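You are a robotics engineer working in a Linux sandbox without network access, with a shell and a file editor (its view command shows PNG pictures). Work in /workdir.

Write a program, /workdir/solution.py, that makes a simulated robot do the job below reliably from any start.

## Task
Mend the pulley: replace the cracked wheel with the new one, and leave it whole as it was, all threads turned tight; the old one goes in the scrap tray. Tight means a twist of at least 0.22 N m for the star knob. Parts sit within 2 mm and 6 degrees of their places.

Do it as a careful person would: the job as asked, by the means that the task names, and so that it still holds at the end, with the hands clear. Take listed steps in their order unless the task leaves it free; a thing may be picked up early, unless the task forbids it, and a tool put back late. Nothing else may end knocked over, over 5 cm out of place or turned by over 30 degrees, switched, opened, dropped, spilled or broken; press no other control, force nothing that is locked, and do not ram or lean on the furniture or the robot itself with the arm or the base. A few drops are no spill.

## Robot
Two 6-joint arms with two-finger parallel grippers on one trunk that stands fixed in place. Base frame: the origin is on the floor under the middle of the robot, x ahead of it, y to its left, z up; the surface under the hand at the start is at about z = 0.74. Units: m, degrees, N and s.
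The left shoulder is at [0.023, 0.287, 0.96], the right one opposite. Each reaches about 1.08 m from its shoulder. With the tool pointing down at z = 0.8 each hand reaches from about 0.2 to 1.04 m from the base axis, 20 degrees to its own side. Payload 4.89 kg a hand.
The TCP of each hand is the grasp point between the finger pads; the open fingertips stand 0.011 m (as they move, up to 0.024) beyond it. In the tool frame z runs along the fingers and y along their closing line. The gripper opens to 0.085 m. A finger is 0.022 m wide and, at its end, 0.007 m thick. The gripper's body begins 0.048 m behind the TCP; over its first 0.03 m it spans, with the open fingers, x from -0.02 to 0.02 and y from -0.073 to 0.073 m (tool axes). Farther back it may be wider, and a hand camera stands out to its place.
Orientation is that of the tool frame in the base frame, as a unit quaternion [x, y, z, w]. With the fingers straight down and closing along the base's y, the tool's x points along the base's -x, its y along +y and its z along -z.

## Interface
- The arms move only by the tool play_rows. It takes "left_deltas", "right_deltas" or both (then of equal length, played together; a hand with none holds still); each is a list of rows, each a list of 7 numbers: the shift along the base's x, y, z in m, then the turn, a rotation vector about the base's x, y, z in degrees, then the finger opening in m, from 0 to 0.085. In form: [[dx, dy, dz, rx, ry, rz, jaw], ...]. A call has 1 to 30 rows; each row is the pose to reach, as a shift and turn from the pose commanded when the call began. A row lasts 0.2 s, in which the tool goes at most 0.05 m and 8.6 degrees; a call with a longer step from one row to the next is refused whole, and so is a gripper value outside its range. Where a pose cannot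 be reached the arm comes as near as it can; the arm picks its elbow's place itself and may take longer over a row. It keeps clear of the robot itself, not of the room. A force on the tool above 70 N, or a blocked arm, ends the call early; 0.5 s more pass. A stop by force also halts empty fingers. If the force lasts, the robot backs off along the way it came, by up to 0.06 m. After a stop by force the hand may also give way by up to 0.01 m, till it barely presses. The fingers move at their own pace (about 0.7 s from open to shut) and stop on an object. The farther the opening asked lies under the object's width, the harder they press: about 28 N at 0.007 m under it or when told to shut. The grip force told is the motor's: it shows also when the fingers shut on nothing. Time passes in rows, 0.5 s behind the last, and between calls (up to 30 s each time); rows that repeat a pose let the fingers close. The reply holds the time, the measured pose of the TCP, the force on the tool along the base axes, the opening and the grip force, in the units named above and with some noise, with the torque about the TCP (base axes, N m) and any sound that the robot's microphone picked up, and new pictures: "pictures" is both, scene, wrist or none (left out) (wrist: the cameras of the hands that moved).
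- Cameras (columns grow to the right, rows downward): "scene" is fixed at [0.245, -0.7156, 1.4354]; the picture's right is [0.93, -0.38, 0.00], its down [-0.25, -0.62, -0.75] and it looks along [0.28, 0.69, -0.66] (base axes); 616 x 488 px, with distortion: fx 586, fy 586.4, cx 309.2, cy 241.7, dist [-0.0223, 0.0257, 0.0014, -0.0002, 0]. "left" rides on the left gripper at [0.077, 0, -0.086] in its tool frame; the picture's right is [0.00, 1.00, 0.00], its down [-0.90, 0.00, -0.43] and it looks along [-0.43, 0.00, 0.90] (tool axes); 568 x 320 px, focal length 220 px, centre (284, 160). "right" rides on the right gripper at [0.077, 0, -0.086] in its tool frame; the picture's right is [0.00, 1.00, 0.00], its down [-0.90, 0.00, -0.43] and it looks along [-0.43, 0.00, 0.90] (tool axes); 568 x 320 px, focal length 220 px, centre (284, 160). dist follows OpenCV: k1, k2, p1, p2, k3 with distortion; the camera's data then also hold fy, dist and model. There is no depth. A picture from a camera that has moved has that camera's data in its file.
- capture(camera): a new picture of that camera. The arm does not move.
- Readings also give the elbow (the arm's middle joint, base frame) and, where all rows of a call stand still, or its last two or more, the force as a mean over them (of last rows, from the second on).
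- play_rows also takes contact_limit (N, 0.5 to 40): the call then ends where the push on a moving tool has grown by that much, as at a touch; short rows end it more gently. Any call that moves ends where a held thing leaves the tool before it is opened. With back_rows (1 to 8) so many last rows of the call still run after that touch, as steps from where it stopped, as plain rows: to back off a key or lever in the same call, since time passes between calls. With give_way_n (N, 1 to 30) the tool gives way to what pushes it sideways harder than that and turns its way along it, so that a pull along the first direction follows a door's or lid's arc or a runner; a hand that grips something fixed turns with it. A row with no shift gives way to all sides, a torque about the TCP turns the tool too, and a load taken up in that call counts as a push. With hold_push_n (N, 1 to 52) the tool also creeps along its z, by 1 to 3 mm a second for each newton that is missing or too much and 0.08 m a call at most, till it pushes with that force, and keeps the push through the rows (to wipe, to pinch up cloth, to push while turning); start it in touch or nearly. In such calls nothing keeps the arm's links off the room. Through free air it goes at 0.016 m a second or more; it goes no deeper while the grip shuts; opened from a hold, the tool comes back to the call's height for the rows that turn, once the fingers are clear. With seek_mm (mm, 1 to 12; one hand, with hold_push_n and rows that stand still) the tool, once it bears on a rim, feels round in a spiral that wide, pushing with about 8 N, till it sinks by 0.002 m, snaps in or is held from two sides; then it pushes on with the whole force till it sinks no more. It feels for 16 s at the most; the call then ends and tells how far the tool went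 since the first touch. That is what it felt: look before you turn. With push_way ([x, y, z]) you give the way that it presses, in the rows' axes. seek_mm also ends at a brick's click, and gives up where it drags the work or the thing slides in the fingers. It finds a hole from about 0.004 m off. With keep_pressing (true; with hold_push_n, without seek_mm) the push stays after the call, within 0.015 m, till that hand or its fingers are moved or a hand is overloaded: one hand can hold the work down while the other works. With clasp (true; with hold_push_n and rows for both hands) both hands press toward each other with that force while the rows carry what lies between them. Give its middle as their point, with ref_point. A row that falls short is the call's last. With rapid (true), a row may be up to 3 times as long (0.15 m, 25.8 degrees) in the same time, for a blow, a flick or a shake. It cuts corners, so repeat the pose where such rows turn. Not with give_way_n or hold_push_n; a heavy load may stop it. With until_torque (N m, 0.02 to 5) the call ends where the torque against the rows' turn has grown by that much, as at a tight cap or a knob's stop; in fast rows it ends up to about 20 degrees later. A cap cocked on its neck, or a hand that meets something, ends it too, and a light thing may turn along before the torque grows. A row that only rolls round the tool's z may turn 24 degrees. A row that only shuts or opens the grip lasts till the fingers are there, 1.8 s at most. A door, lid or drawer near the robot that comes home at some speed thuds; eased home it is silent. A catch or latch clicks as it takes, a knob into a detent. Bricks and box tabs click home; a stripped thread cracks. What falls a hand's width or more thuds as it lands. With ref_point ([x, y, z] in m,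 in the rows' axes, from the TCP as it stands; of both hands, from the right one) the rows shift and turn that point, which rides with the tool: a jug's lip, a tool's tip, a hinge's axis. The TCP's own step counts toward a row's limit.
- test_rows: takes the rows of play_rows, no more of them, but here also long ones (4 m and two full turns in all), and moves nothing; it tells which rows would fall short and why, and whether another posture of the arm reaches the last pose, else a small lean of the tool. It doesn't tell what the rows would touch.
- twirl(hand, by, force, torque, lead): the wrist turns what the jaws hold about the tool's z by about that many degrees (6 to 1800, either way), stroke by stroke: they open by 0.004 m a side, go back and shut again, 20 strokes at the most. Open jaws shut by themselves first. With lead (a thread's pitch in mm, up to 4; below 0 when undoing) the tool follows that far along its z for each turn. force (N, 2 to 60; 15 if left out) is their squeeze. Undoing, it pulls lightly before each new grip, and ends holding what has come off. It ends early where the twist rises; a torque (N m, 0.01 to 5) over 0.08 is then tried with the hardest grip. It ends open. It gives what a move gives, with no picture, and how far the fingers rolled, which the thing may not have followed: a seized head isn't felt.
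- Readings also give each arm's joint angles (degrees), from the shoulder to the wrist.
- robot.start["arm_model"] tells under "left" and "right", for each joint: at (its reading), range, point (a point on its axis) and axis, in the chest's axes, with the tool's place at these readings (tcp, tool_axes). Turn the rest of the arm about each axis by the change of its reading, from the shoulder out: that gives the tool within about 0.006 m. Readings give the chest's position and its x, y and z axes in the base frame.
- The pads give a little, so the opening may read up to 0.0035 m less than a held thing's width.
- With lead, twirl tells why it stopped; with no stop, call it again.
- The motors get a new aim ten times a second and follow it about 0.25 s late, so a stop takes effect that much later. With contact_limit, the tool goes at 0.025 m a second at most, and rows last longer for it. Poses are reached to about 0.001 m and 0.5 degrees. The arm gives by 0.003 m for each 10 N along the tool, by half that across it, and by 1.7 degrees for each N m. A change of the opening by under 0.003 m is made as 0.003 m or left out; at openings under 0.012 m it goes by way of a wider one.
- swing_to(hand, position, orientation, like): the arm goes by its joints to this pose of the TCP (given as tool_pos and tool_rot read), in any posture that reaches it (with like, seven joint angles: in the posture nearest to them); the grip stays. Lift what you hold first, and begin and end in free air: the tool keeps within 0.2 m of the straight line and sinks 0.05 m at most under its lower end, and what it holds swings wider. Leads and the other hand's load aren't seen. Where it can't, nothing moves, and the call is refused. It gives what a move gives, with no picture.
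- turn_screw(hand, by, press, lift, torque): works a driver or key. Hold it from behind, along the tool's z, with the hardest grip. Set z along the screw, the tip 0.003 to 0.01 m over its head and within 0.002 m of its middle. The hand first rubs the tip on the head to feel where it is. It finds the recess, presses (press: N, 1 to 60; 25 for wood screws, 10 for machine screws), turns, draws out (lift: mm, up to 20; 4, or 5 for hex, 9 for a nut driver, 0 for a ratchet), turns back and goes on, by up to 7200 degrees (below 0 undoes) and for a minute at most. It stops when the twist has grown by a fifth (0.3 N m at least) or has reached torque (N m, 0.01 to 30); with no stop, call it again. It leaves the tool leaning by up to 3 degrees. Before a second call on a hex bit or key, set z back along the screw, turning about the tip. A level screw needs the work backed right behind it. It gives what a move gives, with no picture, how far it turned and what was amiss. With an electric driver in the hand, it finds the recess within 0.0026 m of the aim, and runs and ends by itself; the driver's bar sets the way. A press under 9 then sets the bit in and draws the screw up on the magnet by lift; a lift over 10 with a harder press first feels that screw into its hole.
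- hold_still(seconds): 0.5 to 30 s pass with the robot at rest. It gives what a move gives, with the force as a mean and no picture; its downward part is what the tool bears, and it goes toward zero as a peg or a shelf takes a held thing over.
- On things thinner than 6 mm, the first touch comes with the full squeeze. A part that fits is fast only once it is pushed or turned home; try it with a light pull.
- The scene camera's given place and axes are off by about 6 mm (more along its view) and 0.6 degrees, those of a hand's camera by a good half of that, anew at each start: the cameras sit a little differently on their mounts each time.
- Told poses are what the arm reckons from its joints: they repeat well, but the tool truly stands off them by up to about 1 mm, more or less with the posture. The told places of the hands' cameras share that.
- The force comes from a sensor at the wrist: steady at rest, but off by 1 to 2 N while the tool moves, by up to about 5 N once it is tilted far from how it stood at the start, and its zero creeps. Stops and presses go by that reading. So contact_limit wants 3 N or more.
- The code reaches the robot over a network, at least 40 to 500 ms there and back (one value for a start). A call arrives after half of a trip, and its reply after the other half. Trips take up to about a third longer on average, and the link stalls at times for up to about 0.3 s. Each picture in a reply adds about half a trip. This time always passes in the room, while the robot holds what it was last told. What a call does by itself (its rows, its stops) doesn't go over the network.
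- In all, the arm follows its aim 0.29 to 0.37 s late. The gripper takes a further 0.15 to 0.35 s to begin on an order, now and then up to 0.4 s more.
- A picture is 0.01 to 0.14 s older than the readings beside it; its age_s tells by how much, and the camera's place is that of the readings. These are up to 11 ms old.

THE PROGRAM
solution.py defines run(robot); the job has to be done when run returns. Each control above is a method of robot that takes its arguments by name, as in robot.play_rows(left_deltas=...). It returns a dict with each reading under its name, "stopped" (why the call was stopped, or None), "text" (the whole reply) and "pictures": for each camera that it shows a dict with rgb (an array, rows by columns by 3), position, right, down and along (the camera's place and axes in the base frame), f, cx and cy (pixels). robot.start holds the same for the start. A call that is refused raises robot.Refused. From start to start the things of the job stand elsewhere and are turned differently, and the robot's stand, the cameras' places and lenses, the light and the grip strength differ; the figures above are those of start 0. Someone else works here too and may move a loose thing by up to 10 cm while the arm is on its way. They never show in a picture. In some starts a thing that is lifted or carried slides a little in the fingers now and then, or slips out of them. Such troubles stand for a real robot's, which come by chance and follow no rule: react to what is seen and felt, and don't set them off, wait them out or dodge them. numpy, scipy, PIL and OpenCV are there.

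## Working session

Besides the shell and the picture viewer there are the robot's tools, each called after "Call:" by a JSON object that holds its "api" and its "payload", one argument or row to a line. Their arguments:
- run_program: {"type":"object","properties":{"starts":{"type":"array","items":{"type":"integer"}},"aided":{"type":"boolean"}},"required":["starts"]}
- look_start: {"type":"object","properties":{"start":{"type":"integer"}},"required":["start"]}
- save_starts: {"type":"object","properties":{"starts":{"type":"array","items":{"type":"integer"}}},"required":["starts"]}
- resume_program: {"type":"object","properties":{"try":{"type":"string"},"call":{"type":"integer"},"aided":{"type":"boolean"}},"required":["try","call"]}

Start 0 reads:
time: 0.0
left_tool_pos: [0.5405, 0.1487, 1.0087]
left_tool_rot: [0.0, 1.0, 0.0, 0.0]
left_contact_force: [0.0, 0.0, 0.0]
left_wrist_torque: [0.0, 0.0, 0.0]
left_opening: 0.0851
left_grasp_force: 0.0
left_joint angles: [15.4, 8.8, 0.0, 100.4, 109.3, 90.0, 15.4]
left_elbow: [0.121, 0.396, 1.38]
right_tool_pos: [0.6399, -0.3167, 1.0812]
right_tool_rot: [0.001, 1.0, 0.0, 0.0]
right_contact_force: [0.0, 0.0, 0.0]
right_wrist_torque: [0.0, 0.0, 0.0]
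right_opening: 0.0851
right_grasp_force: 0.0
right_joint angles: [-3.0, 11.6, 0.0, 86.2, 97.8, 90.0, -3.0]
right_elbow: [0.146, -0.4182, 1.3759]
chest position: [-0.0, 0.0, 0.96]
chest axes: [[1.0, -0.0004, 0.0], [0.0004, 1.0, 0.0], [0.0, 0.0, 1.0]]
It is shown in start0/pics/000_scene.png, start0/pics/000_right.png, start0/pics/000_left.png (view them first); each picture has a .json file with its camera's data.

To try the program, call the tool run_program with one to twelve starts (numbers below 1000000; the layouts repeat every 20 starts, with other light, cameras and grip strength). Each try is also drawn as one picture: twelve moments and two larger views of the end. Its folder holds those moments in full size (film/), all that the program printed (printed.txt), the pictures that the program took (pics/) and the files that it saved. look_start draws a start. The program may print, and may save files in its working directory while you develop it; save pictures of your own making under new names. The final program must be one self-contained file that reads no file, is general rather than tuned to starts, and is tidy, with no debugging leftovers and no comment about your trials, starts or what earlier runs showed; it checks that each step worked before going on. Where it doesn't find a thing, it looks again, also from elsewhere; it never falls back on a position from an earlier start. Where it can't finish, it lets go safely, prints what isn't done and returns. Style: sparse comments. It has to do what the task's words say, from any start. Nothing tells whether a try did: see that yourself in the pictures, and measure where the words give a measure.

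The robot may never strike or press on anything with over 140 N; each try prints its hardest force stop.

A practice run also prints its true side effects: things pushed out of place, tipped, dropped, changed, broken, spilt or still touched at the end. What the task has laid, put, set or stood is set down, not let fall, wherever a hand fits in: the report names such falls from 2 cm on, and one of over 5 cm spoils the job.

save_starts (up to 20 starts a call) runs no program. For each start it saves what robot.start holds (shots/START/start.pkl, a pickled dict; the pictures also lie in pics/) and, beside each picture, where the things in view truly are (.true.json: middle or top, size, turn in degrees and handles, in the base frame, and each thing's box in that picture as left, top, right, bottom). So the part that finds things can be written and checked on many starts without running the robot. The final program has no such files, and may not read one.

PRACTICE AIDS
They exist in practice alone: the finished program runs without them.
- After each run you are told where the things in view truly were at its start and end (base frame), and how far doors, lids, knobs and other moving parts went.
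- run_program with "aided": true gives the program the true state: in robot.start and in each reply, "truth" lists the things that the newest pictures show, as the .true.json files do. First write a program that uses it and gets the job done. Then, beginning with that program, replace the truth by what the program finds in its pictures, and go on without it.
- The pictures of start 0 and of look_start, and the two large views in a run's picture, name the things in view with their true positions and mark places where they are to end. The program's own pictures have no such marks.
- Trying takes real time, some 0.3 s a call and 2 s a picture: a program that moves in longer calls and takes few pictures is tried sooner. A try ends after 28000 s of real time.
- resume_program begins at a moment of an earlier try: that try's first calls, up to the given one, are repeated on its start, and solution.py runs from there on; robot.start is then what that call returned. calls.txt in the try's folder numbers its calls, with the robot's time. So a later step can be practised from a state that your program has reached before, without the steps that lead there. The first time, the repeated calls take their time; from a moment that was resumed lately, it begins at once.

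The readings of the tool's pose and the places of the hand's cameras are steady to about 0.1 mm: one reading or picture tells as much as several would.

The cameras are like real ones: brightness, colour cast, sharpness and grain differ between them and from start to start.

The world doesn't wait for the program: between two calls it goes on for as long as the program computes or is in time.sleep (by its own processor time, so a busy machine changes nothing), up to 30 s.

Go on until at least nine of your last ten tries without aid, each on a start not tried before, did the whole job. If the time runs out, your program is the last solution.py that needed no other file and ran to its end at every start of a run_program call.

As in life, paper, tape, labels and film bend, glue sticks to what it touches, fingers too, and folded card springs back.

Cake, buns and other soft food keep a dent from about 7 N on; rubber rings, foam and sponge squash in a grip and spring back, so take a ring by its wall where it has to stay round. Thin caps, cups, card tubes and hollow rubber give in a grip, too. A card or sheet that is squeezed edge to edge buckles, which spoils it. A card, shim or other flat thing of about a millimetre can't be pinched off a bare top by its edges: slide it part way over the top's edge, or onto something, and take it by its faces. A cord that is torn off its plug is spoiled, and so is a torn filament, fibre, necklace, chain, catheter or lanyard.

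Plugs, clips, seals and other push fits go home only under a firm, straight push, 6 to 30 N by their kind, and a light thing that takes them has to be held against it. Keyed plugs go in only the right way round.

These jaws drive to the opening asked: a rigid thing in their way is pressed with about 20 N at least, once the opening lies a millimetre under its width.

```bash
cd /workdir; ls -laR . | head -50; cat start0/pics/*.json; nproc; free -g; python3 -V; pip list 2>/dev/null
```

```text
.:
total 16
drwxr-xr-x  4 agent agent 4096 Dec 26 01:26 .
drwxr-xr-x 22 root  root  4096 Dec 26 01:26 ..
drwxr-xr-x  2 agent agent 4096 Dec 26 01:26 pics
drwxr-xr-x  3 agent agent 4096 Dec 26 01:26 start0

./pics:
total 8
drwxr-xr-x 2 agent agent 4096 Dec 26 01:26 .
drwxr-xr-x 4 agent agent 4096 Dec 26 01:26 ..

./start0:
total 12
drwxr-xr-x 3 agent agent 4096 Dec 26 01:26 .
drwxr-xr-x 4 agent agent 4096 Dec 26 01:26 ..
drwxr-xr-x 2 agent agent 4096 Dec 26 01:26 pics

./start0/pics:
total 884
drwxr-xr-x 2 agent agent   4096 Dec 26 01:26 .
drwxr-xr-x 3 agent agent   4096 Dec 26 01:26 ..
-rw-r--r-- 1 agent agent    193 Jan  1  1970 000_left.json
-rw-r--r-- 1 agent agent 234343 Jan  1  1970 000_left.png
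-rw-r--r-- 1 agent agent    196 Jan  1  1970 000_right.json
-rw-r--r-- 1 agent agent 229947 Jan  1  1970 000_right.png
-rw-r--r-- 1 agent agent    277 Jan  1  1970 000_scene.json
-rw-r--r-- 1 agent agent 410531 Jan  1  1970 000_scene.png
{"position": [0.4639, 0.1487, 1.0948], "right": [0.0003, 1.0, 0.0003], "down": [0.9023, -0.0005, 0.431], "along": [0.431, 0.0001, -0.9023], "f": 219.8, "cx": 284.0, "cy": 160.0, "age_s": 0.044}{"position": [0.5631, -0.317, 1.1669], "right": [0.0012, 1.0, 0.0003], "down": [0.9021, -0.0013, 0.4313], "along": [0.4313, -0.0001, -0.9021], "f": 219.8, "cx": 284.0, "cy": 160.0, "age_s": 0.024}{"position": [0.245, -0.7156, 1.4354], "right": [0.9267, -0.3758, 0.0], "down": [-0.2498, -0.6159, -0.7472], "along": [0.2808, 0.6924, -0.6646], "f": 586.0, "cx": 309.2, "cy": 241.7, "fy": 586.4, "dist": [-0.0223, 0.0257, 0.0014, -0.0002, 0], "model": "radial", "age_s": 0.053}2
               total        used        free      shared  buff/cache   available
Mem:               3           0           3           0           0           3
Swap:              0           0           0
Python 3.13.15
```

View /workdir/start0/pics/000_scene.png

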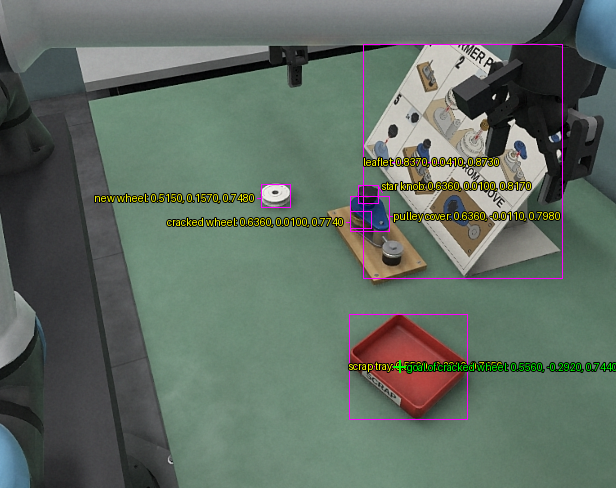

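View /workdir/start0/pics/000_right.png

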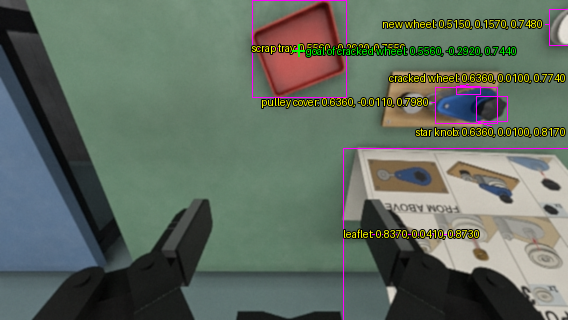

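View /workdir/start0/pics/000_left.png

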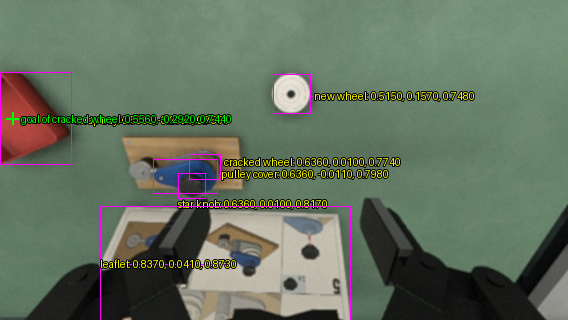

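Call:
{"api": "save_starts", "payload": {
  "starts": [0,1,2,3,4,5,6,7,8,9,10,11,12,13,14,15,16,17,18,19]
}}

```text
shots/0: start.pkl, pics/000_scene.true.json, pics/000_right.true.json, pics/000_left.true.json
shots/1: start.pkl, pics/000_scene.true.json, pics/000_right.true.json, pics/000_left.true.json
shots/2: start.pkl, pics/000_scene.true.json, pics/000_right.true.json, pics/000_left.true.json
shots/3: start.pkl, pics/000_scene.true.json, pics/000_right.true.json, pics/000_left.true.json
shots/4: start.pkl, pics/000_scene.true.json, pics/000_right.true.json, pics/000_left.true.json
shots/5: start.pkl, pics/000_scene.true.json, pics/000_right.true.json, pics/000_left.true.json
shots/6: start.pkl, pics/000_scene.true.json, pics/000_right.true.json, pics/000_left.true.json
shots/7: start.pkl, pics/000_scene.true.json, pics/000_right.true.json, pics/000_left.true.json
shots/8: start.pkl, pics/000_scene.true.json, pics/000_right.true.json, pics/000_left.true.json
shots/9: start.pkl, pics/000_scene.true.json, pics/000_right.true.json, pics/000_left.true.json
shots/10: start.pkl, pics/000_scene.true.json, pics/000_right.true.json, pics/000_left.true.json
shots/11: start.pkl, pics/000_scene.true.json, pics/000_right.true.json, pics/000_left.true.json
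shots/12: start.pkl, pics/000_scene.true.json, pics/000_right.true.json, pics/000_left.true.json
shots/13: start.pkl, pics/000_scene.true.json, pics/000_right.true.json, pics/000_left.true.json
shots/14: start.pkl, pics/000_scene.true.json, pics/000_right.true.json, pics/000_left.true.json
shots/15: start.pkl, pics/000_scene.true.json, pics/000_right.true.json, pics/000_left.true.json
shots/16: start.pkl, pics/000_scene.true.json, pics/000_right.true.json, pics/000_left.true.json
shots/17: start.pkl, pics/000_scene.true.json, pics/000_right.true.json, pics/000_left.true.json
shots/18: start.pkl, pics/000_scene.true.json, pics/000_right.true.json, pics/000_left.true.json
shots/19: start.pkl, pics/000_scene.true.json, pics/000_right.true.json, pics/000_left.true.json
```

```bash
cd /workdir; ls -R shots/0; cat shots/0/pics/*.true.json; python3 -c "
import pickle,numpy as np
s=pickle.load(open('shots/0/start.pkl','rb'))
for k,v in s.items():
    if k=='pictures':
        for c,p in v.items(): print(c,{a:(b.shape if a=='rgb' else b) for a,b in p.items()})
    else: print(k,':',v)
import scipy,cv2,PIL; print(np.__version__,scipy.__version__,cv2.__version__,PIL.__version__)
"; python3 -c "import matplotlib; print(matplotlib.__version__)"; python3 -c "import torch"; python3 -c "import sklearn"; which gcc g++ cc
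```

```text
shots/0:
pics
start.pkl

shots/0/pics:
000_left.json
000_left.png
000_left.true.json
000_right.json
000_right.png
000_right.true.json
000_scene.json
000_scene.png
000_scene.true.json
{"time_s": 0.0, "things": [{"name": "new wheel", "centre": [0.515, 0.157, 0.748], "size": [0.056, 0.056, 0.016], "yaw": 61.0, "tilt": 0, "foot_top_z": [0.74, 0.756], "box": [273, 74, 310, 113]}, {"name": "pulley cover", "centre": [0.636, -0.011, 0.798], "size": [0.099, 0.059, 0.016], "yaw": -90.0, "tilt": 0, "foot_top_z": [0.79, 0.807], "box": [153, 159, 217, 193]}, {"name": "star knob", "centre": [0.636, 0.01, 0.817], "size": [0.036, 0.036, 0.021], "yaw": -90.0, "tilt": 0, "foot_top_z": [0.806, 0.827], "box": [178, 173, 205, 198]}, {"name": "cracked wheel", "centre": [0.636, 0.01, 0.774], "size": [0.056, 0.056, 0.016], "yaw": -90.0, "tilt": 0, "foot_top_z": [0.766, 0.782], "box": [189, 154, 220, 179]}, {"name": "scrap", "top": [0.556, -0.292, 0.744], "size": [0.124, 0.104], "yaw": -69.0}, {"name": "scrap tray", "centre": [0.556, -0.292, 0.755], "size": [0.13, 0.11, 0.03], "yaw": -69.0, "tilt": 0, "foot_top_z": [0.74, 0.77], "box": [0, 72, 71, 164]}, {"name": "leaflet", "centre": [0.837, 0.041, 0.873], "size": [0.42, 0.193, 0.265], "yaw": -92.0, "tilt": 0, "foot_top_z": [0.74, 1.005], "box": [100, 206, 350, 320]}]}{"time_s": 0.0, "things": [{"name": "new wheel", "centre": [0.515, 0.157, 0.748], "size": [0.056, 0.056, 0.016], "yaw": 61.0, "tilt": 0, "foot_top_z": [0.74, 0.756], "box": [549, 9, 568, 45]}, {"name": "pulley cover", "centre": [0.636, -0.011, 0.798], "size": [0.099, 0.059, 0.016], "yaw": -90.0, "tilt": 0, "foot_top_z": [0.79, 0.807], "box": [435, 87, 497, 123]}, {"name": "star knob", "centre": [0.636, 0.01, 0.817], "size": [0.036, 0.036, 0.021], "yaw": -90.0, "tilt":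 0, "foot_top_z": [0.806, 0.827], "box": [476, 96, 507, 121]}, {"name": "cracked wheel", "centre": [0.636, 0.01, 0.774], "size": [0.056, 0.056, 0.016], "yaw": -90.0, "tilt": 0, "foot_top_z": [0.766, 0.782], "box": [456, 86, 480, 94]}, {"name": "scrap", "top": [0.556, -0.292, 0.744], "size": [0.124, 0.104], "yaw": -69.0}, {"name": "scrap tray", "centre": [0.556, -0.292, 0.755], "size": [0.13, 0.11, 0.03], "yaw": -69.0, "tilt": 0, "foot_top_z": [0.74, 0.77], "box": [252, 0, 346, 97]}, {"name": "leaflet", "centre": [0.837, 0.041, 0.873], "size": [0.42, 0.193, 0.265], "yaw": -92.0, "tilt": 0, "foot_top_z": [0.74, 1.005], "box": [343, 148, 568, 320]}]}{"time_s": 0.0, "things": [{"name": "new wheel", "centre": [0.515, 0.157, 0.748], "size": [0.056, 0.056, 0.016], "yaw": 61.0, "tilt": 0, "foot_top_z": [0.74, 0.756], "box": [261, 184, 290, 207]}, {"name": "pulley cover", "centre": [0.636, -0.011, 0.798], "size": [0.099, 0.059, 0.016], "yaw": -90.0, "tilt": 0, "foot_top_z": [0.79, 0.807], "box": [350, 196, 389, 231]}, {"name": "star knob", "centre": [0.636, 0.01, 0.817], "size": [0.036, 0.036, 0.021], "yaw": -90.0, "tilt": 0, "foot_top_z": [0.806, 0.827], "box": [358, 185, 378, 203]}, {"name": "cracked wheel", "centre": [0.636, 0.01, 0.774], "size": [0.056, 0.056, 0.016], "yaw": -90.0, "tilt": 0, "foot_top_z": [0.766, 0.782], "box": [350, 211, 371, 228]}, {"name": "scrap", "top": [0.556, -0.292, 0.744], "size": [0.124, 0.104], "yaw": -69.0}, {"name": "scrap tray", "centre": [0.556, -0.292, 0.755], "size": [0.13, 0.11, 0.03], "yaw": -69.0, "tilt": 0, "foot_top_z": [0.74, 0.77], "box": [349, 314, 467, 419]}, {"name": "leaflet", "centre": [0.837, 0.041, 0.873], "size": [0.42, 0.193, 0.265], "yaw": -92.0, "tilt": 0, "foot_top_z": [0.74, 1.005], "box": [363, 44, 562, 278]}]}stopped :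 None
text : time: 0.0
left_tool_pos: [0.5405, 0.1487, 1.0087]
left_tool_rot: [0.0, 1.0, 0.0, 0.0]
left_contact_force: [0.0, 0.0, 0.0]
left_wrist_torque: [0.0, 0.0, 0.0]
left_opening: 0.0851
left_grasp_force: 0.0
left_joint angles: [15.4, 8.8, 0.0, 100.4, 109.3, 90.0, 15.4]
left_elbow: [0.121, 0.396, 1.38]
right_tool_pos: [0.6399, -0.3167, 1.0812]
right_tool_rot: [0.001, 1.0, 0.0, 0.0]
right_contact_force: [0.0, 0.0, 0.0]
right_wrist_torque: [0.0, 0.0, 0.0]
right_opening: 0.0851
right_grasp_force: 0.0
right_joint angles: [-3.0, 11.6, 0.0, 86.2, 97.8, 90.0, -3.0]
right_elbow: [0.146, -0.4182, 1.3759]
chest position: [-0.0, 0.0, 0.96]
chest axes: [[1.0, -0.0004, 0.0], [0.0004, 1.0, 0.0], [0.0, 0.0, 1.0]]
time : 0.0
left_tool_pos : [0.5405, 0.1487, 1.0087]
left_tool_rot : [0.0, 1.0, 0.0, 0.0]
left_contact_force : [0.0, 0.0, 0.0]
left_wrist_torque : [0.0, 0.0, 0.0]
left_opening : 0.0851
left_grasp_force : 0.0
left_joint angles : [15.4, 8.8, 0.0, 100.4, 109.3, 90.0, 15.4]
left_elbow : [0.121, 0.396, 1.38]
right_tool_pos : [0.6399, -0.3167, 1.0812]
right_tool_rot : [0.001, 1.0, 0.0, 0.0]
right_contact_force : [0.0, 0.0, 0.0]
right_wrist_torque : [0.0, 0.0, 0.0]
right_opening : 0.0851
right_grasp_force : 0.0
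right_joint angles : [-3.0, 11.6, 0.0, 86.2, 97.8, 90.0, -3.0]
right_elbow : [0.146, -0.4182, 1.3759]
chest position : [-0.0, 0.0, 0.96]
chest axes : [[1.0, -0.0004, 0.0], [0.0004, 1.0, 0.0], [0.0, 0.0, 1.0]]
scene {'position': array([ 0.245 , -0.7156,  1.4354]), 'right': array([ 0.9267, -0.3758,  0.    ]), 'down': array([-0.2498, -0.6159, -0.7472]), 'along': array([ 0.2808,  0.6924, -0.6646]), 'f': 586.0, 'cx': 309.2, 'cy': 241.7, 'fy': 586.4, 'dist': array([-0.0223,  0.0257,  0.0014, -0.0002,  0.    ]), 'model': 'radial', 'age_s': 0.053, 'rgb': (488, 616, 3)}
right {'position': array([ 0.5631, -0.317 ,  1.1669]), 'right': array([1.2e-03, 1.0e+00, 3.0e-04]), 'down': array([ 0.9021, -0.0013,  0.4313]), 'along': array([ 4.313e-01, -1.000e-04, -9.021e-01]), 'f': 219.8, 'cx': 284.0, 'cy': 160.0, 'age_s': 0.024, 'rgb': (320, 568, 3)}
left {'position': array([0.4639, 0.1487, 1.0948]), 'right': array([3.e-04, 1.e+00, 3.e-04]), 'down': array([ 9.023e-01, -5.000e-04,  4.310e-01]), 'along': array([ 4.310e-01,  1.000e-04, -9.023e-01]), 'f': 219.8, 'cx': 284.0, 'cy': 160.0, 'age_s': 0.044, 'rgb': (320, 568, 3)}
arm_model : {'left': {'at': [15.38, 8.81, 0.0, 100.43, 109.26, 89.98, 15.38], 'range': [[-170.0, 170.0], [-95.0, 112.0], [0.0, 0.0], [2.0, 164.0], [-66.0, 273.0], [-170.0, 170.0], [-175.0, 175.0]], 'point': [[0.06, 0.42, 0.0], [0.0234, 0.2869, 0.0], [0.0234, 0.2869, 0.0], [0.1209, 0.396, 0.42], [0.4778, 0.2978, 0.2908], [0.4441, 0.1754, 0.2908], [0.5405, 0.1488, 0.1908]], 'axis': [[0.0, 0.0, -1.0], [0.2652, 0.9642, 0.0], [0.0, 0.0, 0.0], [0.2652, 0.9642, 0.0], [-0.2652, -0.9642, 0.0], [0.9642, -0.2652, 0.0002], [-0.0002, 0.0004, 1.0]], 'slides': [False, False, False, False, False, False, False], 'tcp': [0.5406, 0.1488, 0.0488], 'tool_axes': [[-1.0, -0.0001, -0.0002], [-0.0001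, 1.0, -0.0004], [0.0002, -0.0004, -1.0]]}, 'right': {'at': [-3.01, 11.61, 0.0, 86.18, 97.81, 90.03, -2.96], 'range': [[-170.0, 170.0], [-95.0, 112.0], [0.0, 0.0], [2.0, 164.0], [-66.0, 273.0], [-170.0, 170.0], [-175.0, 175.0]], 'point': [[0.06, -0.42, 0.0], [0.0672, -0.2822, 0.0], [0.0672, -0.2822, 0.0], [0.1458, -0.4175, 0.4163], [0.5336, -0.4379, 0.3632], [0.5403, -0.3111, 0.3632], [0.6402, -0.3164, 0.2632]], 'axis': [[0.0, 0.0, 1.0], [0.0525, 0.9986, 0.0], [0.0, 0.0, 0.0], [0.0525, 0.9986, 0.0], [-0.0525, -0.9986, 0.0], [-0.9986, 0.0525, -0.0003], [0.0003, -0.0005, -1.0]], 'slides': [False, False, False, False, False, False, False], 'tcp': [0.6402, -0.3164, 0.1212], 'tool_axes': [[-1.0, 0.0008, -0.0003], [0.0008, 1.0, -0.0005], [0.0003, -0.0005, -1.0]]}}
2.3.5 1.16.1 4.12.0 12.3.0Traceback (most recent call last):
  File "<string>", line 1, in <module>
    import matplotlib; print(matplotlib.__version__)
    ^^^^^^^^^^^^^^^^^
ModuleNotFoundError: No module named 'matplotlib'
Traceback (most recent call last):
  File "<string>", line 1, in <module>
    import torch
ModuleNotFoundError: No module named 'torch'
Traceback (most recent call last):
  File "<string>", line 1, in <module>
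    import sklearn
ModuleNotFoundError: No module named 'sklearn'
which: no gcc in (/usr/local/sbin:/usr/local/bin:/usr/sbin:/usr/bin:/sbin:/bin)
which: no g++ in (/usr/local/sbin:/usr/local/bin:/usr/sbin:/usr/bin:/sbin:/bin)
which: no cc in (/usr/local/sbin:/usr/local/bin:/usr/sbin:/usr/bin:/sbin:/bin)
```

```bash
cd /workdir; mkdir -p v; python3 -c "
import pickle,numpy as np,cv2
for part in range(2):
  ims=[]
  for i in range(part*10,part*10+10):
    s=pickle.load(open(f'shots/{i}/start.pkl','rb'))
    im=s['pictures']['scene']['rgb'][:,:,::-1].copy()
    cv2.putText(im,str(i),(10,40),0,1.2,(0,255,255),2)
    ims.append(im)
  ims+= [ims[0]*0]*2
  cv2.imwrite(f'v/scenes{part}.png',np.vstack([np.hstack(ims[j*3:j*3+3]) for j in range(4)]))
"
```

```text
(no output)
```

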